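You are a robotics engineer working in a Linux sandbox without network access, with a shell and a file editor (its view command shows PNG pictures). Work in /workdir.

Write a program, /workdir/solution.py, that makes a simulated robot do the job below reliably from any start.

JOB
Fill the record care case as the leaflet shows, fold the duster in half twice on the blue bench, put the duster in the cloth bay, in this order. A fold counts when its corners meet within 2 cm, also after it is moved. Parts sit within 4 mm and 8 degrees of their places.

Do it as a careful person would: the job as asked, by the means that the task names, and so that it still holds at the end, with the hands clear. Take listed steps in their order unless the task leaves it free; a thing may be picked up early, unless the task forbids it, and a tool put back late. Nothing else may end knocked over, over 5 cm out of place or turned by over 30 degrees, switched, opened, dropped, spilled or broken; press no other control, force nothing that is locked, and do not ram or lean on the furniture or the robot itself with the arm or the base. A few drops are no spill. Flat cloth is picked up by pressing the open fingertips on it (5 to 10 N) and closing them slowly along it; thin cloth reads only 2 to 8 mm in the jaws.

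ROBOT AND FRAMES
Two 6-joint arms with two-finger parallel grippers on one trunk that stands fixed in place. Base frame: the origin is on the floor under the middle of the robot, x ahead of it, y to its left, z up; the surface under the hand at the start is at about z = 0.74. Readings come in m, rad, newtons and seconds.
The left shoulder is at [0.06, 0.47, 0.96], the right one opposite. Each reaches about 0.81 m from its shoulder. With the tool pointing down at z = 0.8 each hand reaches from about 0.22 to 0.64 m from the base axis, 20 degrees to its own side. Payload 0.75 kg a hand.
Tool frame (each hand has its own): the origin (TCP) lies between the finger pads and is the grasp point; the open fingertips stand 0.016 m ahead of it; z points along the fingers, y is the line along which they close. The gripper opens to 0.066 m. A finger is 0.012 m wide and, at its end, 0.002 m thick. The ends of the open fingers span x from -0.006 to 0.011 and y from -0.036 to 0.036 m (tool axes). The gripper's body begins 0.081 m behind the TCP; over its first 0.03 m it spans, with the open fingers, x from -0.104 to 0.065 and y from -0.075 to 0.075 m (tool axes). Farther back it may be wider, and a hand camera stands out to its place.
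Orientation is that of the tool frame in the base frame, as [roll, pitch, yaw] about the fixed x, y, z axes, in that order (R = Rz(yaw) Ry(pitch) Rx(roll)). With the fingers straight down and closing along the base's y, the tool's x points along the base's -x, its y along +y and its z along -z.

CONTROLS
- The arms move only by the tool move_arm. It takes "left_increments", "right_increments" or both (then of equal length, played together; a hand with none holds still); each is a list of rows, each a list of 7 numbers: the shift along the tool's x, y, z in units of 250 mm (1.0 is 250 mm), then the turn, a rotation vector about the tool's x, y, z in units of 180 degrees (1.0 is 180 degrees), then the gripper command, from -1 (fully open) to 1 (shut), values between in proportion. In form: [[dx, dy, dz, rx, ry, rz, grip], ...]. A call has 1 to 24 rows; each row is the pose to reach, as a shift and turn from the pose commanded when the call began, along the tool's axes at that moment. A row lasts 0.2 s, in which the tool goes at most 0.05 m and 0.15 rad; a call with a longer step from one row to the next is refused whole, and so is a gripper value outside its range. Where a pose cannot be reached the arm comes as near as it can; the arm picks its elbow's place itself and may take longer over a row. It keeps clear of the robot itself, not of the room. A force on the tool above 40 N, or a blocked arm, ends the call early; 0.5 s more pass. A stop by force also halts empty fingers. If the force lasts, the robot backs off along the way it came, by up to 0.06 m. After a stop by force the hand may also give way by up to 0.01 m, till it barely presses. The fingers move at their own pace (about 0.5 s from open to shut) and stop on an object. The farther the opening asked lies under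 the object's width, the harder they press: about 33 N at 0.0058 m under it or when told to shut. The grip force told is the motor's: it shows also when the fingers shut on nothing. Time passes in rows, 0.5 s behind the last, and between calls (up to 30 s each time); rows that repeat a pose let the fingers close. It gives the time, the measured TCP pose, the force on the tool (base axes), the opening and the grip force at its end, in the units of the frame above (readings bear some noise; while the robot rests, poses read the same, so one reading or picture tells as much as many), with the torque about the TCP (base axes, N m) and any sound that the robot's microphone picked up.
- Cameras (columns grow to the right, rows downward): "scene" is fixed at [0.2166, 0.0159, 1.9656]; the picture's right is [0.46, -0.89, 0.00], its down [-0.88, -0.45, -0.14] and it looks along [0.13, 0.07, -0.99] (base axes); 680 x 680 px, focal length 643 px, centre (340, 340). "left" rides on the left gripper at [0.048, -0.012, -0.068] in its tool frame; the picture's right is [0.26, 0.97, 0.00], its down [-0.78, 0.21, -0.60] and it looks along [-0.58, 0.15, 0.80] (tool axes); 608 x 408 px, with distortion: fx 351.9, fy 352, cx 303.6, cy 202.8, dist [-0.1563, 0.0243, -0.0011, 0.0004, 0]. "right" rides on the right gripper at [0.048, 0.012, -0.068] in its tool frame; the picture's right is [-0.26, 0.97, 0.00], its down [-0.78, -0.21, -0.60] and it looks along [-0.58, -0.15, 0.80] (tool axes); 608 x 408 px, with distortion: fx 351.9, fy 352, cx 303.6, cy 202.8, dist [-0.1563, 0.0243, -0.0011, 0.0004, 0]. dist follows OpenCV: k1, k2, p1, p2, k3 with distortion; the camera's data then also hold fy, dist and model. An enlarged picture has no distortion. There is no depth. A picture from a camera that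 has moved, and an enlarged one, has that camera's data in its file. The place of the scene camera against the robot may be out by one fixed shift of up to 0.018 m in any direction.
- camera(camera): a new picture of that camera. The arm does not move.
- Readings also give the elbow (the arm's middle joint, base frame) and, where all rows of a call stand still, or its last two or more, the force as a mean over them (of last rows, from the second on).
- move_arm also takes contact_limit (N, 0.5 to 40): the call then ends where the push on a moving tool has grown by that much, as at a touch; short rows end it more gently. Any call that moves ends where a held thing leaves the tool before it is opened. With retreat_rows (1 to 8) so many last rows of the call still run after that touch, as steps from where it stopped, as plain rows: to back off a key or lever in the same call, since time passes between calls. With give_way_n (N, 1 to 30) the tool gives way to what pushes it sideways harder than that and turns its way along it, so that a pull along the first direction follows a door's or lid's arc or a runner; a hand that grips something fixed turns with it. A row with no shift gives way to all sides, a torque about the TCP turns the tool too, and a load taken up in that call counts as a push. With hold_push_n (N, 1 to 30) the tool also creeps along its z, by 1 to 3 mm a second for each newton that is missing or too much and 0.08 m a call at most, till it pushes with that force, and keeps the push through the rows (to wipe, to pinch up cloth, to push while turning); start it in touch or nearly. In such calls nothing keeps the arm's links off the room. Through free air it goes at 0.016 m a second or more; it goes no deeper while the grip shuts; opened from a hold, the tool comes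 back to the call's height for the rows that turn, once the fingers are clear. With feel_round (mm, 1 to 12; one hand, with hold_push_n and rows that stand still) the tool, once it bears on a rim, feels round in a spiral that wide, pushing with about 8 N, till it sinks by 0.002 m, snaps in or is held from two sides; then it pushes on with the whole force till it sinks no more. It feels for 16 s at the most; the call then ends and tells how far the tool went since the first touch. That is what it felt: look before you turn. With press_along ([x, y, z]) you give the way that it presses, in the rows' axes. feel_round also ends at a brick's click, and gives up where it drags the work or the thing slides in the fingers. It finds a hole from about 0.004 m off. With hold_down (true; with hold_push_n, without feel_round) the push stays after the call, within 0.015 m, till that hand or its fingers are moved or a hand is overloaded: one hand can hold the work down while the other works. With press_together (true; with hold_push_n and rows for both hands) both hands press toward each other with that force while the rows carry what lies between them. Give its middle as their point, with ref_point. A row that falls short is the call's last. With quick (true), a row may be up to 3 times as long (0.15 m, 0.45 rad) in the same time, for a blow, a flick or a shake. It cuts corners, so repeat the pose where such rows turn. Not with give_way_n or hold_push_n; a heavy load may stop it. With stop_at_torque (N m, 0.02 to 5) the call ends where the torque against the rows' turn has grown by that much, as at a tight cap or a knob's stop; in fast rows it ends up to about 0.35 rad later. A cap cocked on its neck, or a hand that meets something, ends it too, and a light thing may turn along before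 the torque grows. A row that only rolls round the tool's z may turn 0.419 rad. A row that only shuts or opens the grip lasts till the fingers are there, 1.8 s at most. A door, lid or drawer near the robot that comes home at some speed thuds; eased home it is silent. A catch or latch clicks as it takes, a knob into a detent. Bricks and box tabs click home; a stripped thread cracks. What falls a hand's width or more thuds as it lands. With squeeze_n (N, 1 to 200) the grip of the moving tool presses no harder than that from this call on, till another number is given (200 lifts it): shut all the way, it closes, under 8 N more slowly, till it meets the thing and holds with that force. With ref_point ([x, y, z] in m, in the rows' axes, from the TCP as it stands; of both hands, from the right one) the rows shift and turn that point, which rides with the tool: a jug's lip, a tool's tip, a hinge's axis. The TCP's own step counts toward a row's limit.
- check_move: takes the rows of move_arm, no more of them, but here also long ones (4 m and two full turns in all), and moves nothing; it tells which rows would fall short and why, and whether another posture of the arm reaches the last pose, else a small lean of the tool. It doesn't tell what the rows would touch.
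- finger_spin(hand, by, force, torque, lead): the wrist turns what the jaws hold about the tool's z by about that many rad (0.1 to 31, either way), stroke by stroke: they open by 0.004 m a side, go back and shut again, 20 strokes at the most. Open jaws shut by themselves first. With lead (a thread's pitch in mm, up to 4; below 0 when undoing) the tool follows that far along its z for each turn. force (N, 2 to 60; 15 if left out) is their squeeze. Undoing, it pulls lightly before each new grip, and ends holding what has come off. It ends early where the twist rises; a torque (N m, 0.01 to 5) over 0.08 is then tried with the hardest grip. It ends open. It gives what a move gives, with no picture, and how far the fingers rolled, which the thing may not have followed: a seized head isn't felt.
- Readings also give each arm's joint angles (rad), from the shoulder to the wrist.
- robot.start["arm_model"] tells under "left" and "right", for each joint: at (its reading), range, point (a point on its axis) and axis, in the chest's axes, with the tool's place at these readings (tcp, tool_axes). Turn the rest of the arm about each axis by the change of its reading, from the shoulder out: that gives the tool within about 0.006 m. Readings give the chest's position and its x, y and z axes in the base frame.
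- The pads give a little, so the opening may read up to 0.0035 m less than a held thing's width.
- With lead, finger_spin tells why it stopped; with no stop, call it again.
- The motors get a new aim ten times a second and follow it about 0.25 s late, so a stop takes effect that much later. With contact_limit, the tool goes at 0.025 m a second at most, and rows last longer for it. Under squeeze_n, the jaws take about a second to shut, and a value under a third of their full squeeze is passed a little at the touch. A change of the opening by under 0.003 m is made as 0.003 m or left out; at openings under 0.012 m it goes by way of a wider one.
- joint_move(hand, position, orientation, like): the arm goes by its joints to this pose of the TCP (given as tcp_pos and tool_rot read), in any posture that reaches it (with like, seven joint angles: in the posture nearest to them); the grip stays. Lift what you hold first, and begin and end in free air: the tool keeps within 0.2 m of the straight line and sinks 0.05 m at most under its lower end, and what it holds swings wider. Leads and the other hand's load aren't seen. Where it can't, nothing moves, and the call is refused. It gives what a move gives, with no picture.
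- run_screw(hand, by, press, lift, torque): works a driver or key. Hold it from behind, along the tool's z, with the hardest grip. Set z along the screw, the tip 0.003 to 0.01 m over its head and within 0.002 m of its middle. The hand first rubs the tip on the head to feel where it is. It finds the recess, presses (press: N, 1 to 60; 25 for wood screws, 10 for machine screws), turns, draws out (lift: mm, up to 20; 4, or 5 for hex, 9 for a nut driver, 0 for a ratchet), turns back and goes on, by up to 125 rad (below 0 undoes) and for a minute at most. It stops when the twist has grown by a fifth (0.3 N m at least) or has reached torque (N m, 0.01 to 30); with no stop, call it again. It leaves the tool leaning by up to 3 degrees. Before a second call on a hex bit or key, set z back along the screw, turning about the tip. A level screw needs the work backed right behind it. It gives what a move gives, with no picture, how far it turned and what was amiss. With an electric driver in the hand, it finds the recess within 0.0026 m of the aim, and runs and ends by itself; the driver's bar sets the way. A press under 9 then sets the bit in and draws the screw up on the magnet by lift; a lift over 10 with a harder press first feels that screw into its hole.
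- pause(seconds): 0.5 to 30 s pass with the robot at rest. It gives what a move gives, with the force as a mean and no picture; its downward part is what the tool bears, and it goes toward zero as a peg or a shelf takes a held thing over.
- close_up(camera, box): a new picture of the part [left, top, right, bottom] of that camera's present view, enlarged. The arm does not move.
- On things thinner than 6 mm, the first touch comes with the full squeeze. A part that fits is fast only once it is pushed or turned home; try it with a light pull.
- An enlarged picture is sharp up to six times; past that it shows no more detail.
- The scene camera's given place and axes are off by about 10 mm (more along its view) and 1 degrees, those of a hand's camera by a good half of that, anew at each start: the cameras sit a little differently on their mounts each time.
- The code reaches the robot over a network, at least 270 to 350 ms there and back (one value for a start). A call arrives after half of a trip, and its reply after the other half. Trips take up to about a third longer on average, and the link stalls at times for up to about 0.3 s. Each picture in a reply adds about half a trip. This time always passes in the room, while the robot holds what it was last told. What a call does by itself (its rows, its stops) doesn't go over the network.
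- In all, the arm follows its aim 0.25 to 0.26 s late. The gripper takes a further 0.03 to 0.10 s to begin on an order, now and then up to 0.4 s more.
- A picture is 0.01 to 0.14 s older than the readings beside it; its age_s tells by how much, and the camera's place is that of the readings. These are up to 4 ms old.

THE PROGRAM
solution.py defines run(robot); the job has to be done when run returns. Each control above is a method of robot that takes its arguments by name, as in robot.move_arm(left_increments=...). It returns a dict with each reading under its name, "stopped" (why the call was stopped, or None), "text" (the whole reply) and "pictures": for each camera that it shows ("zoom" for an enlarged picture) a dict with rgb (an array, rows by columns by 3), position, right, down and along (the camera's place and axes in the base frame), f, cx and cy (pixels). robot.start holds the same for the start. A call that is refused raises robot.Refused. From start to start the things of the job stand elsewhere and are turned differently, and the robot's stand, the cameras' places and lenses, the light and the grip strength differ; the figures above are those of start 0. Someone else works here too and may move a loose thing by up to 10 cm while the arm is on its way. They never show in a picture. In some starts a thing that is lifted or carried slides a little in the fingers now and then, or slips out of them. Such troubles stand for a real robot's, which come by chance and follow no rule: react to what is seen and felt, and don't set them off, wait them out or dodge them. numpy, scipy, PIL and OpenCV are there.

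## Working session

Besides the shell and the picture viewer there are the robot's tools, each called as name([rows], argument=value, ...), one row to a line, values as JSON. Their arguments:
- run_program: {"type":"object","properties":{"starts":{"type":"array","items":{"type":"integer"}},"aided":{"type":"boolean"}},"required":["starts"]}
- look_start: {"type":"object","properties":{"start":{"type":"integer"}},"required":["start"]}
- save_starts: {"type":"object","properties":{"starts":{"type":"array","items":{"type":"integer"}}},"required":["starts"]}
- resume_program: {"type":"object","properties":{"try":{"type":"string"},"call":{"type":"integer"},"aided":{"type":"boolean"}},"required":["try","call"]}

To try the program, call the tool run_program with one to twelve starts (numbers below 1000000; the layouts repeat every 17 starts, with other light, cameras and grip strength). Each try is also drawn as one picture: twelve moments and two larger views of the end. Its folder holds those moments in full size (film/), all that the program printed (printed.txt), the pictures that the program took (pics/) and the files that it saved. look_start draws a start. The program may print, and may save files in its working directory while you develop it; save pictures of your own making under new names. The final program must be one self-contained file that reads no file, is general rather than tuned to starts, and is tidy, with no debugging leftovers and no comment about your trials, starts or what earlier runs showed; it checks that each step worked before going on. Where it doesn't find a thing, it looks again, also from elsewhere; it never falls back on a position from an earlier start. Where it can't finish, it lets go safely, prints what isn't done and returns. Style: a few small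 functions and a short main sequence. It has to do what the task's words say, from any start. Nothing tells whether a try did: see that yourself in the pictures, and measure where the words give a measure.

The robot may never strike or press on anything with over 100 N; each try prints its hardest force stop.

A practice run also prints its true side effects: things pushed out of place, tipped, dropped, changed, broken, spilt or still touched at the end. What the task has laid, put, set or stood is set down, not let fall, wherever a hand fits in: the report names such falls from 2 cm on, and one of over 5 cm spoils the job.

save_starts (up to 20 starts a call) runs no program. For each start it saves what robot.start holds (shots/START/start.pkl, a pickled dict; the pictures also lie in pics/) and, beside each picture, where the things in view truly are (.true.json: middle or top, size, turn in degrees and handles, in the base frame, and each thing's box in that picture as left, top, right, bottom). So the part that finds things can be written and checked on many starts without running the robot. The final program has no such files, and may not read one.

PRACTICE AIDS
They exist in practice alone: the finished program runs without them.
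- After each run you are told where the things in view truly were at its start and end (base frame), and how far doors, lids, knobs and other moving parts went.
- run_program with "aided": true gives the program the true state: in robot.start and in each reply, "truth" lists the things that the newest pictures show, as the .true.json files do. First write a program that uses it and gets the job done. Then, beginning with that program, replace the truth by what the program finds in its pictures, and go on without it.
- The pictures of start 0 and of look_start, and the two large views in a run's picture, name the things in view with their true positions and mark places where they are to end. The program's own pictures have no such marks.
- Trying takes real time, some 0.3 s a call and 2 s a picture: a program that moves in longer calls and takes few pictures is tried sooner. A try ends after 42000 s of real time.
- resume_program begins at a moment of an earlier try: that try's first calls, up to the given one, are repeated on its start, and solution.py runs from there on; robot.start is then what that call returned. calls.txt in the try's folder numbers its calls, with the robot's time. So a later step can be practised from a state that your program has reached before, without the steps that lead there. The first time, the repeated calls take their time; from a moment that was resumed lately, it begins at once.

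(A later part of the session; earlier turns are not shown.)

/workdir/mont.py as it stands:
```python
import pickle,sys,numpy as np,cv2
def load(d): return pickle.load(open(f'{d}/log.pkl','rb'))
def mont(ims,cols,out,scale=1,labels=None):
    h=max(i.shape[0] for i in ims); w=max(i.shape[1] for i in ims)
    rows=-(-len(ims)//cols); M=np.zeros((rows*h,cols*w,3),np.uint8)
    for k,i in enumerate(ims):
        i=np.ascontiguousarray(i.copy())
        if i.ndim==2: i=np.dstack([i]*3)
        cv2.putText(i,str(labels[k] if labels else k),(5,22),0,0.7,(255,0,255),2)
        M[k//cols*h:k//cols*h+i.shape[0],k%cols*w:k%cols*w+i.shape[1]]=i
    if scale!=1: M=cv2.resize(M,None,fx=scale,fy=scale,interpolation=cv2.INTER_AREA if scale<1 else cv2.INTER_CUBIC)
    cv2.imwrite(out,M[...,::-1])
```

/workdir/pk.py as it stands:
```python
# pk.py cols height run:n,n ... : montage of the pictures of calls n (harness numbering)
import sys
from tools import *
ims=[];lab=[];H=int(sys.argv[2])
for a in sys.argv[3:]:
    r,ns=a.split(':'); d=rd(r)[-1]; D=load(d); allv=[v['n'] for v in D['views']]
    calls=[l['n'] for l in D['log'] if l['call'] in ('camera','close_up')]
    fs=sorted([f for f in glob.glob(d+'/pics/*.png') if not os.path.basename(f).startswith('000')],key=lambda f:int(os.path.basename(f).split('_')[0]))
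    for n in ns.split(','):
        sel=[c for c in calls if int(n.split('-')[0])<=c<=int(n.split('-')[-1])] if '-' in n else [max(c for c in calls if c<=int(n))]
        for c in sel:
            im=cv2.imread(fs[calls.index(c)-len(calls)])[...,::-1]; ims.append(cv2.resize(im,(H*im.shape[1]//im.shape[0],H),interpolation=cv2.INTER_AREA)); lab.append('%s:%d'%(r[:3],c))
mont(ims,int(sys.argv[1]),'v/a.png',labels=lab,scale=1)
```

```bash
cd /workdir; tail -3 runs/166_start1929/notes.txt | cut -c1-200; tail -12 runs/166_start1929/calls.txt | cut -c1-150; tail -4 runs/166_start1922/calls.txt | cut -c1-150; cat src/30_arm.py
```

```text
[165 361] RETRY cloth Retry('made up') [0.003, 0.0041]
[177 402] TRUE released [[161,370,2],[-106,364,1],[-108,363,1],[160,370,1]] d [267 269   1   2 266 268] top 0.765
[187 422] cpu 9.26251303
176 401.6 s joint_move
177 402.0 s close_up
178 402.5 s camera
179 408.5 s move_arm
180 410.5 s move_arm
181 410.8 s camera
182 414.1 s move_arm
183 414.5 s camera
184 418.8 s move_arm
185 419.1 s camera
186 422.5 s move_arm
187 422.8 s camera
250 574.0 s move_arm
251 576.4 s move_arm
252 576.7 s camera
253 581.1 s move_arm

# ---------------------------------------------------------------- the arms

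UPPER, FORE, HAND, CRANK = np.hypot(0.05955, 0.3), 0.3, 0.1997, np.arctan2(0.05955, 0.3)
OPEN = 0.066
SAFE = BENCH + 0.16
GIVE = np.array([0, 3.7, 3, 6, 10, 0]) / 1000  # of the joints, in rad for a newton metre
ERROR_SIGMA = np.repeat([0.015, 0.05, 0.02, 0.02, 0.004, 0.007], 3)


def forward(q):
    """Tool pose from the shoulder for six joint angles."""
    upper = pose(turn=(0, 0, q[0])) @ pose(turn=(0, q[1] + CRANK, 0)) @ pose((0, 0, UPPER), (0, q[2] - CRANK, 0))
    return upper @ pose((0, 0, FORE), (0, 0, q[3])) @ pose(turn=(0, q[4], 0)) @ pose((0, 0, HAND), (0, 0, q[5]))


def backward(T):
    """Joint angles for a tool pose from the shoulder; the elbow stays a little bent where it is out of reach."""
    wrist = T[:3, 3] - HAND * T[:3, 2]
    bend = np.arccos(np.clip((wrist @ wrist - UPPER ** 2 - FORE ** 2) / (2 * UPPER * FORE), -1, 0.96))
    waist = np.arctan2(wrist[1], wrist[0])
    lean = np.arctan2(np.hypot(*wrist[:2]), wrist[2]) - np.arctan2(FORE * np.sin(bend), UPPER + FORE * np.cos(bend))
    M = (pose(turn=(0, 0, waist)) @ pose(turn=(0, lean + bend, 0))).T @ T
    return np.array([waist, lean - CRANK, bend + CRANK, np.arctan2(M[1, 2], M[0, 2]),
                     np.arccos(np.clip(M[2, 2], -1, 1)), np.arctan2(M[2, 1], -M[2, 0])])


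def moments(q, load):
    """Torque on the shoulder from the arm and its load, and on the elbow and the wrist from the load alone."""
    elbow = UPPER * np.sin(q[1] + CRANK)
    wrist, reach = elbow + FORE * np.sin(q[1] + q[2]), np.hypot(*forward(q)[:2, 3])
    return np.array([0, 8 * elbow + 7.9 * wrist + (3.4 + load) * reach, load * (reach - elbow), 0, load * (reach - wrist), 0])


def friction_lead(q, direction, load):
    """How far the joints' aim has to lie from q to hold them there (direction 0) or to move them on (+-1)."""
    torque = moments(q, load)
    band = (3, 12.5, 7.5, 1.5, 4.5, 2.5) + torque * (0, 1.2, 0.5, 0, 2, 0)
    return band * direction / 1000 - GIVE * torque - (0, 0, 0.005, 0, 0, 0)


def sweep(start, end, pace=1.0):
    """A path on which all joints turn evenly."""
    count = int(np.abs((end - start) / (0.07, 0.1, 0.13, 0.12, 0.12, 0.12)).max() / pace) + 1
    return [start + (end - start) * (k + 1) / count for k in range(count)]


def finger_corners(opening, side):
    """Corners of the wedge that holds one finger, in the tool frame."""
    tip = grid((-0.006, 0.011), (0, 0.003), (0.016,))
    root = grid((-0.031, 0.035), (0, 0.032), (-0.052,))
    return (np.vstack([tip, root]) + (0, opening / 2, 0)) * (1, side, 1)


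class Arm:
    """One arm, moved and read in the room frame."""

    def __init__(self, robot, side):
        self.robot, self.side = robot, side
        self.shoulder = pose(np.add(robot.start["arm_model"][side]["point"][1], robot.start["chest position"]))
        self.errors = np.zeros(18)  # joint offsets, then shift and turn of the arm's foot and of its camera
        self.trim = np.zeros(6)  # what the joints need on top of their lead, as learnt at the present spot
        self.bench = None  # the bench's colour in its camera
        self.grip, self.load = OPEN, 0.0
        self.read(robot.start)
        self.aim, self.parking = self.told, self.q
        self.mount = inv(self.told) @ View(robot.start["pictures"][side]).told  # its camera in the tool frame, as told

    def read(self, reply):
        turn = Rotation.from_euler("xyz", reply[self.side + "_tool_rot"]).as_rotvec()
        self.told = pose(reply[self.side + "_tcp_pos"], turn)
        self.opening = reply[self.side + "_opening"]
        self.force = np.array(reply[self.side + "_force"])

    @property
    def q(self):
        return backward(inv(self.shoulder) @ self.told)

    @property
    def T(self):
        return self.place(self.q)

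    @property
    def foot(self):
        """The shoulder's place in the room frame."""
        return self.shoulder @ pose(self.errors[6:9], self.errors[9:12])

    def place(self, q):
        return self.foot @ forward(q + self.errors[:6])

    def joints(self, T):
        return backward(inv(self.foot) @ T) - self.errors[:6]

    def reaches(self, T):
        q = self.joints(T)
        return abs(q[0]) < 1.5 and -0.6 < q[1] < 1.19 and 0.55 < q[2] < 2.65 and abs(q[3]) < 1.7 and 0.3 < q[4] < 2.1 and abs(q[5]) < 2.9

    def eye(self, told):
        """True pose of the hand camera from the pose told with a picture."""
        q = backward(inv(self.shoulder) @ told @ inv(self.mount))
        return self.place(q) @ pose(self.errors[12:15], self.errors[15:]) @ self.mount

    def look(self):
        view = View(self.robot.camera(camera=self.side)["pictures"][self.side])
        self.told = view.told @ inv(self.mount)
        view.T, view.bench = self.eye(view.told), view.bench if self.bench is None else self.bench
        for side in (-1, 1):
            corners = finger_corners(self.opening, side)
            share = np.linspace(0, 1, 8)[:, None, None, None]
            points = (corners[:4, None] * (1 - share) + corners[None, 4:] * share).reshape(-1, 3)
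            pixels = view.project(apply(self.T, points)).astype(np.int32)
            cv2.fillConvexPoly(view.hidden, cv2.convexHull(pixels), 1)
        return view

    def jump(self, T):
        """Go through free air by the robot's own planning, which also sets the aim anew."""
        self.aim = self.shoulder @ forward(self.joints(T))
        angles = Rotation.from_matrix(self.aim[:3, :3]).as_euler("xyz")
        check([self], self.robot.joint_move(hand=self.side, position=self.aim[:3, 3].tolist(), orientation=angles.tolist()))

    def row(self, aim):
        return [*(twist(inv(self.aim) @ aim) / np.repeat([0.25, np.pi], 3)).tolist(), float(1 - 2 * self.grip / OPEN)]

    def lead(self, q, direction):
        return q + friction_lead(q, direction, self.load) + self.trim

    def leads(self, path, rest):
        """Joint aims that lead each joint along a path against its friction; at rest the lead is taken off."""
        steps = np.diff([self.q] + path, axis=0)
        steps += 0.3 * (path[-1] - self.q) * (len(path) < 9)
        aims = [self.lead(q, np.clip(step / 0.0008, -1, 1)) for q, step in zip(path, steps)]
        return aims + [aims[-1]] * 2 + [self.lead(path[-1], 0)] if rest else aims

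    def follow(self, path, rest=True):
        play({self: self.leads(path, rest)})

    def line(self, start, goal, step):
        gap = twist(inv(start) @ goal)
        count = int(max(np.linalg.norm(gap[:3]) / step, np.linalg.norm(gap[3:]) / 0.11)) + 1
        return [self.joints(blend(start, goal, (k + 1) / count)) for k in range(count)]

    def move(self, *goals, step=0.03, rest=True):
        """Go straight from pose to pose."""
        self.follow([q for leg in zip((self.T, *goals), goals) for q in self.line(*leg, step)], rest)

    def lower(self, start, goal, step=0.002):
        """Come from start to goal in one steady move, as small corrections stick and jump; gives what it is off."""
        self.follow(self.line(self.T, start, 0.008) + self.line(start, goal, step))
        return (self.T - goal)[:3, 3]

    def settle(self, start, goal, tolerance, tries=3):
        """Come down like that through free air, learning the joints' friction, till it ends near enough."""
        for _ in range(tries):
            off = self.lower(start, goal, 0.003)
            self.trim = self.trim + np.clip(0.6 * (self.joints(goal) - self.q), -0.006, 0.006)
            if np.linalg.norm(off * (1, 1, 0.6)) < tolerance:
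                return

    def swing(self, goal):
        """Go to a pose high above the bench by turning all joints evenly."""
        self.follow(sweep(self.q, self.joints(goal)))

    def swing_aside(self):
        self.swing(self.place(self.parking))
        self.jump(self.place(self.parking))

    def stay(self, grips, **options):
        """Keep the aim while the jaws go through these openings."""
        self.grip = grips[-1]
        rows = [[0.0] * 6 + [float(1 - 2 * grip / OPEN)] for grip in grips]
        check([self], self.robot.move_arm(**{self.side + "_increments": rows}, **options))


def check(arms, reply):
    """Take the readings of a call. One that ended early leaves the arms resting where they got to."""
    for arm in arms:
        arm.read(reply)
    if reply["stopped"] or "out of reach" in reply["text"]:
        for arm in arms:
            arm.aim = arm.shoulder @ forward(arm.lead(arm.q, 0))
        raise Retry(reply["stopped"] or "out of reach")


def play(aims):
    """Play each arm's list of joint aims as rows, all in step."""
    rows = {arm: [arm.aim] for arm in aims}
    for angles in zip(*aims.values()):
        legs = {arm: (rows[arm][-1], arm.shoulder @ forward(q)) for arm, q in zip(aims, angles)}
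        steps = np.array([twist(inv(start) @ end) for start, end in legs.values()]).reshape(-1, 2, 3)
        count = int((np.linalg.norm(steps, axis=-1) / (0.047, 0.14)).max()) + 1
        for arm, leg in legs.items():
            rows[arm] += [blend(*leg, (k + 1) / count) for k in range(count)]
    for first in range(1, max(map(len, rows.values()), default=0), 24):
        batch = {arm: poses[first:first + 24] for arm, poses in rows.items()}
        check(batch, arm.robot.move_arm(**{arm.side + "_increments": [arm.row(T) for T in batch[arm]] for arm in batch}))
        for arm in batch:
            arm.aim = batch[arm][-1]


def parkings(arm, eye):
    """Joint angles that keep the hand close by the robot's side, those first that hide least of the bench from this eye."""
    out, shoulder = np.sign(arm.shoulder[1, 3]), arm.shoulder[:3, 3]
    rays = unit(lift(grid(np.arange(0.28, 0.72, 0.02), np.arange(-0.55, 0.45, 0.02)), BENCH) - eye)

    def hiding(q):
        T = arm.place(q)
        elbow = shoulder + apply(pose(turn=(0, 0, q[0])) @ pose(turn=(0, q[1] + CRANK, 0)), (0, 0, UPPER))
        joints = [shoulder, elbow, apply(T, (0, 0, -HAND)), T[:3, 3]]
        links = np.linspace(joints[:-1], joints[1:], 8).reshape(-1, 3)
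        return np.mean(np.linalg.norm(np.cross(rays[:, None], links - eye), axis=-1).min(1) < 0.055) + 0.02 * abs(q[0])

    return sorted([arm.joints(tool(shoulder + (ahead, 0.2 * out, 0.04), 0)) for ahead in np.linspace(0.2, -0.3, 5)], key=hiding)


def viewpoints(arm, case, count):
    """Poses from which the hand camera sees the case, as unlike in their joint angles as can be."""
    mount, options = arm.mount[:3, 3], []
    middle, sight = apply(case, (0, -0.07, FOAM)), unit(np.array([-0.42, mount[1], 0.9]))
    for yaw, tilt, roll in product(np.radians(np.arange(-120, 121, 10)), np.arange(-0.45, 0.7, 0.18), (-0.35, 0, 0.35)):
        turned = tool((0, 0, 0), yaw, tilt) @ pose(turn=roll * sight)
        for distance in np.arange(0.22, 0.8, 0.06):
            T = pose(middle - apply(turned, mount + distance * sight)) @ turned
            if 0.25 < T[0, 3] < middle[0] + 0.1 and SAFE < T[2, 3] < SAFE + 0.2 and arm.reaches(T) and arm.joints(T)[4] < 1.9:
                options.append((distance + 0.1 * abs(tilt + 0.2), T))
    if len(options) < count:
        raise Unfinished("the %s hand has no view of the case" % arm.side)
    options.sort(key=lambda option: option[0])
    poses = [T for cost, T in options if cost < options[0][0] + 0.18]
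    angles, chosen = np.array([arm.joints(T) for T in poses]) * (2, 3, 2, 1.5, 1.5, 0.6), [0]
    while len(chosen) < count:
        chosen.append(np.linalg.norm(angles[:, None] - angles[chosen], axis=-1).min(1).argmax())
    order = [chosen.pop(0)]
    while chosen:
        order.append(chosen.pop(np.linalg.norm(angles[chosen] - angles[order[-1]], axis=1).argmin()))
    return [poses[k] for k in order]


def solve_errors(arm, case, sightings):
    """Set the arm's errors to those that best explain how its camera saw the case."""
    def misfit(errors):
        arm.errors = errors
        gaps = [root @ twist(inv(arm.eye(told) @ seen) @ case) for told, seen, root in sightings]
        return np.r_[np.ravel(gaps), errors / ERROR_SIGMA]

    arm.errors = least_squares(misfit, arm.errors, loss="soft_l1", f_scale=3, x_scale=ERROR_SIGMA, max_nfev=12).x


def sight_case(view, guess):
    """The case as the camera sees it, with the weight of that sighting; None if it is not found."""
    seen, share, information = fit_case(view, guess)
    if share < 0.7:
        return None
    spread = np.linalg.inv(information + np.eye(6)) + np.diag(np.repeat([1.5e-4, 4e-4], 3) ** 2)
    return view.told, inv(view.T) @ seen, np.linalg.cholesky(np.linalg.inv(spread)).T


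def calibrate(arm, case, count=8):
    """Find the arm's errors from pictures of the case."""
    views, sightings, mounts = [], [], []
    for T in viewpoints(arm, case, count):
        with suppress(Retry):
            arm.swing(T)
        told = arm.told
        views.append(arm.look())
        mounts.append(twist(inv(told) @ views[-1].told))
        guess = case if len(sightings) > 2 else match_case(views[-1], case[:2, 3], 0.09, heading(case) + np.arange(-0.2, 0.21, 0.05))
        sightings += filter(None, [sight_case(views[-1], guess)])
        if sightings:
            solve_errors(arm, case, sightings)
    arm.mount = pose(*np.median(mounts, axis=0).reshape(2, 3))
    for view in views:
        view.T = arm.eye(view.told)
    sightings = list(filter(None, [sight_case(view, case) for view in views]))
    if len(sightings) < 5:
        raise Unfinished("the %s hand's camera did not find the case" % arm.side)
    solve_errors(arm, case, sightings)
    arm.bench = np.median([view.bench for view in views], axis=0)
```

```bash
cd /workdir && cat src/40_plan.py src/70_main.py
```

```text
# ---------------------------------------------------------------- planning a move

EASE = 0.003  # how far each finger opens to let go
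PAD = np.array([0.0025, 0, 0.016])  # between the fingertips
BODY = np.vstack([  # the undersides of the rail, the motor and the camera, in the tool frame
    grid(np.linspace(-0.03, 0.034, 7), np.linspace(-0.075, 0.075, 15), [-0.065]),
    grid(np.linspace(-0.105, -0.04, 7), np.linspace(-0.075, 0.075, 15), [-0.081]),
    grid([-0.105, 0.065], np.linspace(-0.075, 0.075, 15), [-0.081, -0.11]),
    grid([0.045, 0.056, 0.067], np.linspace(-0.025, 0.025, 5), [-0.066])])


@cache
def hand_points(opening):
    """Points all over the gripper, in the tool frame."""
    points = [BODY]
    for share in np.linspace(0, 1, 11) ** 1.3:
        half = np.array([0.0085 + 0.0215 * share, 0.0015 + 0.0125 * share])
        ring = np.vstack([outline(half, 0, 0.007)[0], grid((-1, 1), (-1, 1)) * half]) + (PAD[0], opening / 2 + half[1])
        points += [lift(ring * (1, side), PAD[2] - 0.061 * share) for side in (-1, 1)]
    return np.vstack(points)


def hand_room(scene, T, opening, part):
    """How far the gripper at T stays from everything but this part."""
    points = apply(T, hand_points(round(opening, 3)))
    return min(scene.clearance(points, [part]), points[:len(BODY), 2].min() - BENCH - FLOOR)


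def crowding(room):
    return np.inf if room < 0.0015 else 60 * max(0.009 - room, 0) + 2 * max(0.03 - room, 0)


def strain(arm, T):
    """How awkward it is for the arm to work at T and above it."""
    if not (arm.reaches(T) and arm.reaches(raised(T, 0.05))):
        return np.inf
    q = arm.joints(T)
    return 0.1 * q[3] ** 2 + 0.02 * q[5] ** 2 + max(0.95 - q[2], 0) + max(0.7 - q[2], 0) + max(0.6 - q[4], 0)


def effort(arm, T, part):
    """How hard it is for the shoulder to lift the part at T."""
    torque = moments(arm.joints(T) + arm.errors[:6], part.load)[1]
    return np.inf if torque > 11.2 else max(torque - 10.2, 0)


Grasp = namedtuple("Grasp", "cost arm T opening held")  # held: the part in the tool frame once the jaws are shut
Move = namedtuple("Move", "cost part grasp goal put")  # put: the step that takes it to its goal


def lying(place):
    return place[2, 2] < 0.7


def grasp_pose(part, place, yaw, tilt, along, low):
    """Tool pose with the fingertips no nearer than low to the part's foot, and clear of what it lies on."""
    touch = part.width / 2 - 0.007 if lying(place) else min(0.008, (part.band[1] - low) / 2)
    height = low + touch * np.cos(tilt) + 0.0085 * abs(np.sin(tilt))
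    return place @ tool((along, 0, height), yaw, tilt) @ pose((0, 0, touch) - PAD)


def grasps(scene, arms, part, direct, lifting=True):
    """The ways to take a part where it is, the best first. As they shut, the jaws turn it by the skew.

    The tilt counts from the part's own axis, so that one which lies is taken from its top end if that can be done.
    """
    place, found = scene.places[part], []
    alongs = (0, -0.014, 0.014, -0.027, 0.027) if part.long else (0,)
    skews = (0,) if part.round else (0, -0.15, 0.15) if direct else (0, -0.15, 0.15, -0.3, 0.3, -0.45, 0.45)
    gaps = (0.009, 0.0055, EASE) if scene.astray(part) else (0.009, 0.0055)
    tilts = np.arange(0, 0.5 if direct else 2.4 if lying(place) else 0.92, 0.06)
    low = part.band[0] if direct or part.band[0] > 0.015 or scene.astray(part) else part.band[0] - 0.005
    for arm, turn, along, skew, sign in product(arms, range(part.symmetry), alongs, skews, (1, -1)[:1 + lying(place)]):
        yaw, known = 2 * np.pi * turn / part.symmetry, len(found)
        for tilt in sign * tilts:
            T = grasp_pose(part, place, yaw + skew, tilt, along, low)
            if T[2, 2] > -0.55 or abs(T[2, 1]) > 0.25 or len(found) >= known + 6:
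                continue
            cost = strain(arm, T) + abs(tilt) + 1.2 * abs(skew) + 10 * abs(along) + (effort(arm, T, part) if lifting else 0)
            cost += 0.3 * sum(np.linalg.norm(twist(inv(T) @ other) / np.repeat([0.015, 0.4], 3)) < 1 for other in scene.failed)
            for gap in gaps if cost < np.inf else ():
                opening = min(part.width / np.cos(skew) + 0.035 * abs(np.tan(skew)) + 2 * gap, OPEN)
                room = hand_room(scene, T, opening, part)
                if room > min(gap / 2, 0.003):
                    held = inv(grasp_pose(part, place, yaw, tilt, along, low)) @ place
                    found.append(Grasp(cost + crowding(room) + 40 * (0.009 - gap) + 2 * abs(T[2, 1]), arm, T, opening, held))
    return sorted(found, key=lambda grasp: grasp.cost)


def best_move(scene, part, options, goals, limit, put):
    """The best grasp and pose to set the part down at, below a limit of cost; goals are pairs of cost and pose."""
    best = Move(limit, part, None, None, put)
    for grasp, (cost, goal) in product(options[:40], goals):
        cost += grasp.cost
        if cost < best.cost and np.linalg.norm(goal[:2, 3] - grasp.arm.foot[:2, 3]) < 0.76:
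            T = goal @ inv(grasp.held)
            cost += strain(grasp.arm, T) + effort(grasp.arm, T, part)
            cost += crowding(hand_room(scene, T, part.width + 2 * EASE, part)) if cost < best.cost else 0
            best = Move(cost, part, grasp, goal, put) if cost < best.cost else best
    return best


def best_drag(scene, arms, part):
    """The best way to slide a part that is too heavy to lift where it stands toward the arm."""
    place, best = scene.places[part], Move(-0.008, part, None, None, drag)
    body = apply(place, part.mesh[:, ::3].reshape(-1, 3))
    for grasp, angle in product(grasps(scene, arms, part, False, False)[:24], np.arange(-1.2, 1.21, 0.15)):
        inward = np.r_[grasp.arm.foot[:2, 3] - place[:2, 3], 0]
        awkward = 0.005 * grasp.cost + 0.02 * max(1 - grasp.arm.joints(grasp.T)[2], 0)
        for length in np.arange(0.01, 0.2, 0.01):
            shift = pose(apply(flat(0, 0, 0, angle), length * unit(inward)))
            room = min(hand_room(scene, shift @ grasp.T, part.width + 2 * EASE, part), scene.clearance(apply(shift, body), [part]) - 0.004)
            if room < 0.006 or not grasp.arm.reaches(shift @ grasp.T):
                break
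            awkward = max(awkward, 0.012 - room)
            cost = awkward + 0.05 * length + max(np.linalg.norm(inward - shift[:3, 3]), 0.56) - np.linalg.norm(inward)
            best = Move(cost, part, grasp, shift @ place, drag) if cost < best.cost else best
    return best


def turned(place, count):
    return [place @ flat(0, 0, 0, 2 * np.pi * k / count) for k in range(count)]


def resting_places(scene, arms, part):
    """Free places in the bay and on the bench, cheapest where the arm next to the pockets can take the part well.

    One that lies can also be laid down again, with its top toward that arm.
    """
    shoulder = min((arm.foot[:3, 3] for arm in arms), key=lambda s: np.linalg.norm(s - scene.pocket(part)[:3, 3]))
    bay = apply(scene.case, lift(grid(*[np.linspace(-0.054, 0.054, 5)] * 2) + BAY[0], FLOOR))
    place, goals = scene.places[part], []
    in_bay = within(BAY, apply(inv(scene.case), place[:3, 3])) > 0 and not scene.astray(part)
    for spot in scene.bare if in_bay else np.vstack([bay, scene.bare]):
        room = scene.clearance(spot[None] + (0, 0, 0.005), [part]) - part.size
        far, way = (np.linalg.norm((spot - point)[:2]) for point in (shoulder, place[:3, 3]))
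        if room > 0.012 and way > 0.04 and 0.33 < far < 0.65:
            cost = 8 * max(0.05 - room, 0) + 6 * max(far - 0.54, 0) + way + 0.3 * (spot[2] > BENCH)
            goals += [(cost, T) for T in turned(pose(spot), 18)]
            if lying(place) and room > 0.09:
                stance = pose(spot, (0, 0, bearing(spot - shoulder) - np.pi / 2))
                goals += [(cost + 3 + abs(yaw), stance @ flat(0, 0, 0, yaw) @ next(part.stances(False))) for yaw in (0, -0.5, 0.5)]
    return sorted(goals, key=lambda goal: goal[0])


def in_the_way(scene, arms, part):
    """The loose part that stands most in the way: of the best grasp on this one, or else in the bay."""
    alone = copy(scene)
    alone.places = {other: T for other, T in scene.places.items() if other is part or scene.seated(other)}
    options, others = grasps(alone, arms, part, False, False), set(scene.places) - set(alone.places)
    if not (options and others):
        raise Unfinished("the %s is out of reach" % part.name)
    needed = apply(scene.case, [(*BAY[0], RIM)]) if grasps(scene, arms, part, False) else apply(options[0].T, hand_points(OPEN))
    return min(others, key=lambda other: other.distance(apply(inv(scene.places[other]), needed)).min())


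def plan_move(scene, arms, part):
    """The next move: the part to its pocket, else to a better place, else one that is in its way to another place."""
    pockets = [(0, T) for T in turned(scene.pocket(part), part.symmetry)]
    direct = best_move(scene, part, grasps(scene, arms, part, True), pockets, np.inf, insert)
    for _ in range(3):
        if direct.cost < 1.0:
            return direct
        moves = [best_drag(scene, arms, part)] if part.load > 2 and support(scene.case, scene.places[part][:3, 3]) == BENCH else []
        moves += [best_move(scene, part, grasps(scene, arms, part, False), resting_places(scene, arms, part), direct.cost - 0.5, set_down), direct]
        for move in moves:
            if move.grasp:
                return move
        part = in_the_way(scene, arms, part)
    raise Unfinished("there is no room for the hand at the %s" % part.name)


# ---------------------------------------------------------------- the job

def get_ready(robot, arms):
    """Clear the fixed camera's view, find the case, and calibrate both arms on it."""
    eye = robot.start["pictures"]["scene"]["position"]
    for postures in zip(*[parkings(arm, eye) for arm in arms]):
        for arm, q in zip(arms, postures):
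            arm.parking = q
            persist(arm.swing_aside)
        with suppress(Unfinished):
            scene = Scene(robot)
            break
    else:
        raise Unfinished("the case was not found")
    for arm in arms:
        calibrate(arm, scene.case)
        persist(arm.swing_aside)
    return scene


def give_up(arm):
    """Set down what the hand holds, let go and lift the hand clear."""
    def rows(heights):
        return {arm.side + "_increments": [arm.row(raised(arm.aim, height)) for height in heights]}

    with suppress(arm.robot.Refused):
        if arm.grip == 0:
            arm.robot.move_arm(**rows(np.linspace(-0.01, -0.24, 24)), contact_limit=15)
            arm.grip = min(arm.opening + 2 * EASE + 0.004, OPEN)
            arm.robot.move_arm(**rows([0, 0, 0]))
        if arm.T[2, 3] < SAFE:
            arm.robot.move_arm(**rows(np.linspace(0.01, 0.12, 12)))


def run(robot):
    arms = [Arm(robot, "left"), Arm(robot, "right")]
    steps = {"fill the case": pack, "fold the duster twice": fold_twice, "put the duster in its bay": stow}
    try:
        scene = get_ready(robot, arms)
        for name, step in list(steps.items()):
            step(scene, arms)
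            del steps[name]
    except (Unfinished, Retry, robot.Refused) as trouble:
        for arm in arms:
            give_up(arm)
        print("Stopped: %s. Not done: %s." % (trouble, "; ".join(steps)))
```

```bash
cd /workdir && python3 pk.py 3 330 166_start1929:177-187
```

```text
(no output)
```

View /workdir/v/a.png

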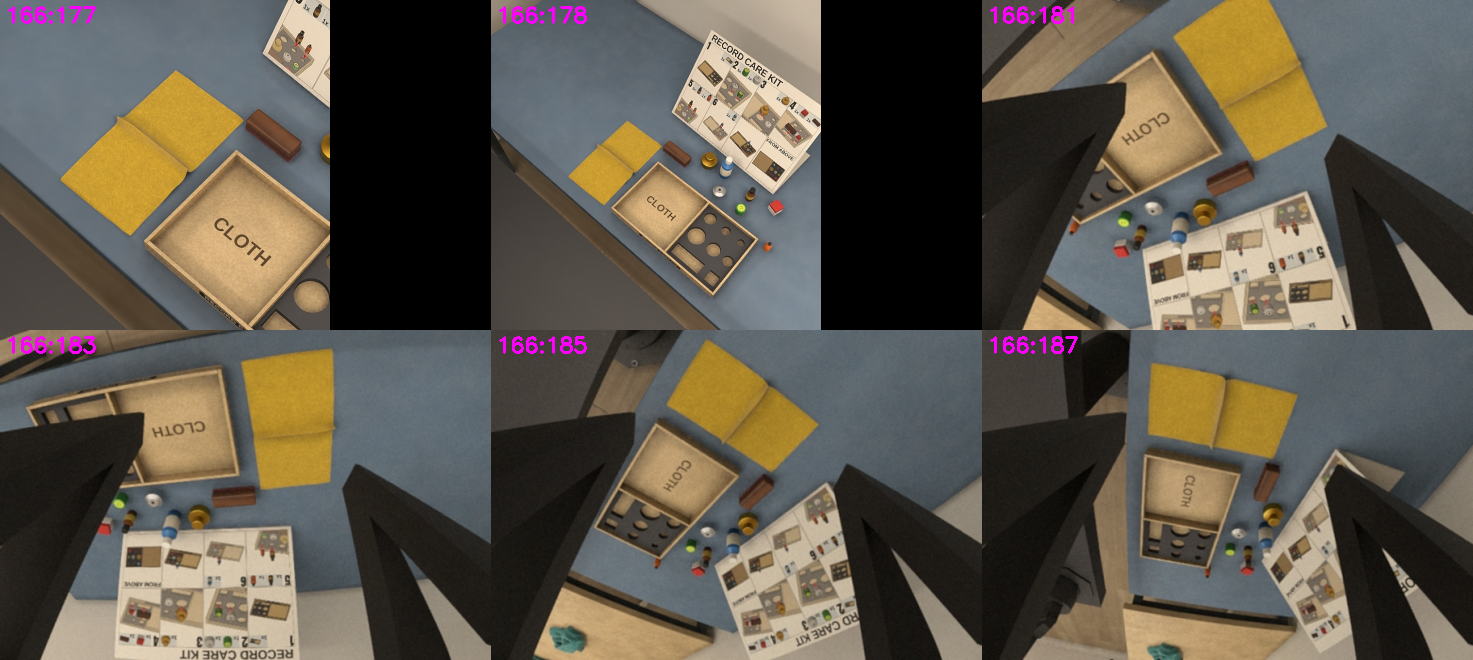

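```bash
cd /workdir && sed -n 1,60p tools.py | cut -c1-200; cat dev.py | cut -c1-220
```

```text
import pickle,glob,json,cv2,numpy as np,os
from mont import mont
from core import *
np.set_printoptions(precision=4,suppress=True,linewidth=200)
def rd(pat): return sorted(glob.glob(f'/workdir/runs/{pat}*'))
_L={}
def load(d):
    if d not in _L: _L[d]=pickle.load(open(f'{d}/log.pkl','rb'))
    return _L[d]
_M={}
def view(d,n):
    D=load(d); v=[v for v in D['views'] if v['n']==n][0]
    if d not in _M:
        fs=[f for f in sorted(glob.glob(f'{d}/pics/*.json')) if not f.endswith('true.json') and not os.path.basename(f).startswith('000')]
        fs.sort(key=lambda f:int(os.path.basename(f).split('_')[0])); _M[d]=[(f,json.load(open(f))) for f in fs]
    ns=[l['n'] for l in D['log'] if l['call'] in ('camera','close_up')]; f=_M[d][ns.index(n)-len(ns)][0]
    V=View(dict(v['meta'],rgb=cv2.imread(f[:-5]+'.png')[...,::-1].copy())); V.T=v['T']; V.n=n; V.file=f; V.bench=v.get('bench',V.bench)
    V.hidden=np.unpackbits(v['hidden'])[:V.hidden.size].reshape(V.hidden.shape); return V
def dots(im,px,col=(0,255,0),r=10):
    for p in px: cv2.circle(im,tuple(np.clip(np.round(p*16),-1e5,1e5).astype(int).tolist()),r,col,-1,cv2.LINE_AA,4)
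    return im
def overlay(v,edges,T,im=None,col=(0,255,0),r=10):
    im=np.ascontiguousarray(v.rgb.copy()) if im is None else im
    cs,_=cv2.findContours(v.hidden,0,1); cv2.drawContours(im,cs,-1,(255,0,0),1)
    return dots(im,edge_pixels(v,edges,T)[1],col,r)
class _R:
    def __init__(s,D): s.start=D['start']
def arms_of(d):
    D=load(d); src=load(rd(D['keep']['resumed'])[0]) if 'resumed' in D['keep'] else D
    r=_R(src); r.start={**src['start'],**D['start'],'pictures':{s:dict(D['views'][0]['meta'],rgb=np.zeros((16,16,3),np.uint8)) for s in ('left','right')}}; A=[Arm(r,s) for s in ('left','right')]
    for a in A: a.errors=D['keep'].get(a.side,np.zeros(18)); a.mount=D['keep'].get(a.side+'_mount',MOUNTS[a.side])
    return A
def skeleton(a,q):
    """told-frame points with radii"""
    T=a.shoulder@forward(q); up=a.shoulder@pose(turn=(0,0,q[0]))@pose(turn=(0,q[1]+CRANK,0))@pose((0,0,UPPER)); wr=apply(T,(0,0,-HAND))
    link=np.vstack([np.linspace(up[:3,3],wr,12),np.linspace(wr,apply(T,(0,0,-0.11)),5)])
    box=np.vstack([grid(np.linspace(-0.105,-0.04,4),np.linspace(-0.04,0.04,4),(-0.085,-0.13)),grid(np.linspace(-0.03,0.034,3),np.linspace(-0.075,0.075,7),(-0.065,-0.1)),grid([0.067],(-0.025,0.025),(-0
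    return np.vstack([link,apply(T,box)]),np.r_[np.full(len(link),0.035),np.zeros(len(box))]
def apart(L,qL,R,qR):
    (a,ra),(b,rb)=skeleton(L,qL),skeleton(R,qR); return (np.linalg.norm(a[:,None]-b,axis=-1)-ra[:,None]-rb).min()

def scene_at(d,n):
    """the scene as surveyed from the last zoom up to call n"""
    D=load(d); S=Scene.__new__(Scene); S.case=D['keep']['case']; S.places={}; S.failed=[]; S.whole=view(d,D['views'][0]['n'])
    if 'places' in D['keep']:
        k=max(k for k in D['keep']['places'] if k<=n); S.case,pl=D['keep']['places'][k]; S.places={p:pl[p.name] for p in PARTS if p.name in pl}; V=view(d,k)
    else:
        V=view(d,[v['n'] for v in D['views'] if v['n']<=n and v['meta']['f']>700][-1]); S.leaflet=None; S.find_leaflet(V); S.find_parts(V,PARTS)
    S.find_leaflet(V); S.find_bare(V); return S,V

MOUNTS = {"left": pose((0.0476, -0.0125, -0.0677), (-0.5435, -0.4178, 1.2642)),
          "right": pose((0.0475, 0.0125, -0.0668), (-0.4484, -0.5820, 1.7592))}

# ======== development harness (not part of the final program)
import pickle, time, traceback, sys
LOG=[]; NOTE=open('notes.txt','w')
np.set_printoptions(precision=4,suppress=True,linewidth=200)
CLOCK=[0.0,0]
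def note(*a): print('[%d %.0f]'%(CLOCK[1],CLOCK[0]),*a,file=NOTE,flush=True)
class Spy:
    def __init__(s,robot): s._r=robot; s.start=robot.start; s.Refused=robot.Refused; s.truth=robot.start.get('truth')
    def __getattr__(s,name):
        f=getattr(s._r,name)
        def call(**kw):
            r=f(**kw); CLOCK[1]+=1; CLOCK[0]=r.get('clock',CLOCK[0]); s.last=r
            if r.get('truth'): s.truth=list({t['name']:t for t in (s.truth or [])+r['truth']}.values())
            LOG.append(dict(n=CLOCK[1],call=name,kw=kw,r={k:v for k,v in r.items() if k!='pictures'}))
            extra=[l for l in r['text'].split('\n') if not l.startswith(('clock','left_','right_','chest','taken')) and 'joints allow' not in l and 'times; it' not in l and 'stops so far' not in l]
            if r['stopped'] or extra: note('REPLY',name,*([r['stopped']] if r['stopped'] else extra))
            return r
        return call
VIEWS=[]
_vi=View.__init__
def _vinit(s,pic):
    _vi(s,pic); s.n=CLOCK[1]; VIEWS.append(s); s.meta={k:v for k,v in pic.items() if k!='rgb'}
    if len(VIEWS)>22: o=VIEWS[-20]; o.rgb=o.smooth=None; o.hidden=np.packbits(o.hidden); o.packed=True
View.__init__=_vinit
KEEP={}
def thing(robot,name): return [t for t in robot.truth if t['name']==name][0]
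def harness(main):
    def run(robot):
        t0=time.process_time(); spy=Spy(robot)
        try: main(spy)
        except Exception: note(traceback.format_exc()); print(traceback.format_exc().splitlines()[-1][:150])
        finally:
            note('cpu',time.process_time()-t0)
            pickle.dump(dict(log=LOG,keep=KEEP,start={k:v for k,v in robot.start.items() if k!='pictures'},views=[dict(n=v.n,T=v.T,bench=v.bench,meta=v.meta,hidden=v.hidden if getattr(v,'packed',0) else np.packbits(v.hid
    return run
import os, hashlib
def setup(robot,sides=('left','right')):
    """park, find the case, calibrate (cached between dev runs)"""
    arms={s:Arm(robot,s) for s in ('left','right')}
    for a in arms.values(): a.jump(a.parking)
    S=Scene(robot); KEEP['case']=S.case; note('case',S.case[:3,3],heading(S.case))
    for s in sides:
        a=arms[s]; calibrate(a,S.case); KEEP[s+'_bench']=a.bench
        note(s,np.degrees(a.errors[:6]),a.errors[6:9]*1000,np.degrees(a.errors[9:12]),a.errors[12:15]*1000,np.degrees(a.errors[15:])); KEEP[s]=a.errors
    return S,arms['left'],arms['right']
def room(robot,S):
    """true base frame -> room frame"""
    c=thing(robot,'cloth bay'); return S.case@inv(flat(*c['top'][:2],BENCH,np.radians(c['yaw']+90))@pose((0,-0.084,0)))
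def resumed(robot,pat):
    """arms and scene of an earlier try"""
    import glob
    D=pickle.load(open(sorted(glob.glob('/workdir/runs/%s*'%pat))[0]+'/log.pkl','rb')); now=robot.start
    robot.start={**D['start'],**now}; arms=[Arm(robot,s) for s in ('left','right')]
    for a in arms: a.bench=KEEP[a.side+'_bench']=D['keep'].get(a.side+'_bench'); a.errors=KEEP[a.side]=D['keep'].get(a.side,np.zeros(18)); a.grip=0 if now[a.side+'_gripper_force']>5 else min(a.opening,OPEN)
    S=Scene.__new__(Scene); S.robot=robot; S.places={}; S.failed=[]; S.case=KEEP['case']=D['keep']['case']; v=D['views'][0]
    S.whole=View(dict(v['meta'],rgb=np.zeros((680,680,3),np.uint8))); VIEWS.pop(); S.whole.T=v['T']; KEEP['resumed']=pat; S.edge=S.case[0,3]-0.148
    for a in arms:
        last=[l for l in D['log'] if l['r'].get('clock')==now['clock']]
        a.aim=a.shoulder@forward(a.lead(a.q,0))
    return S,*arms
```

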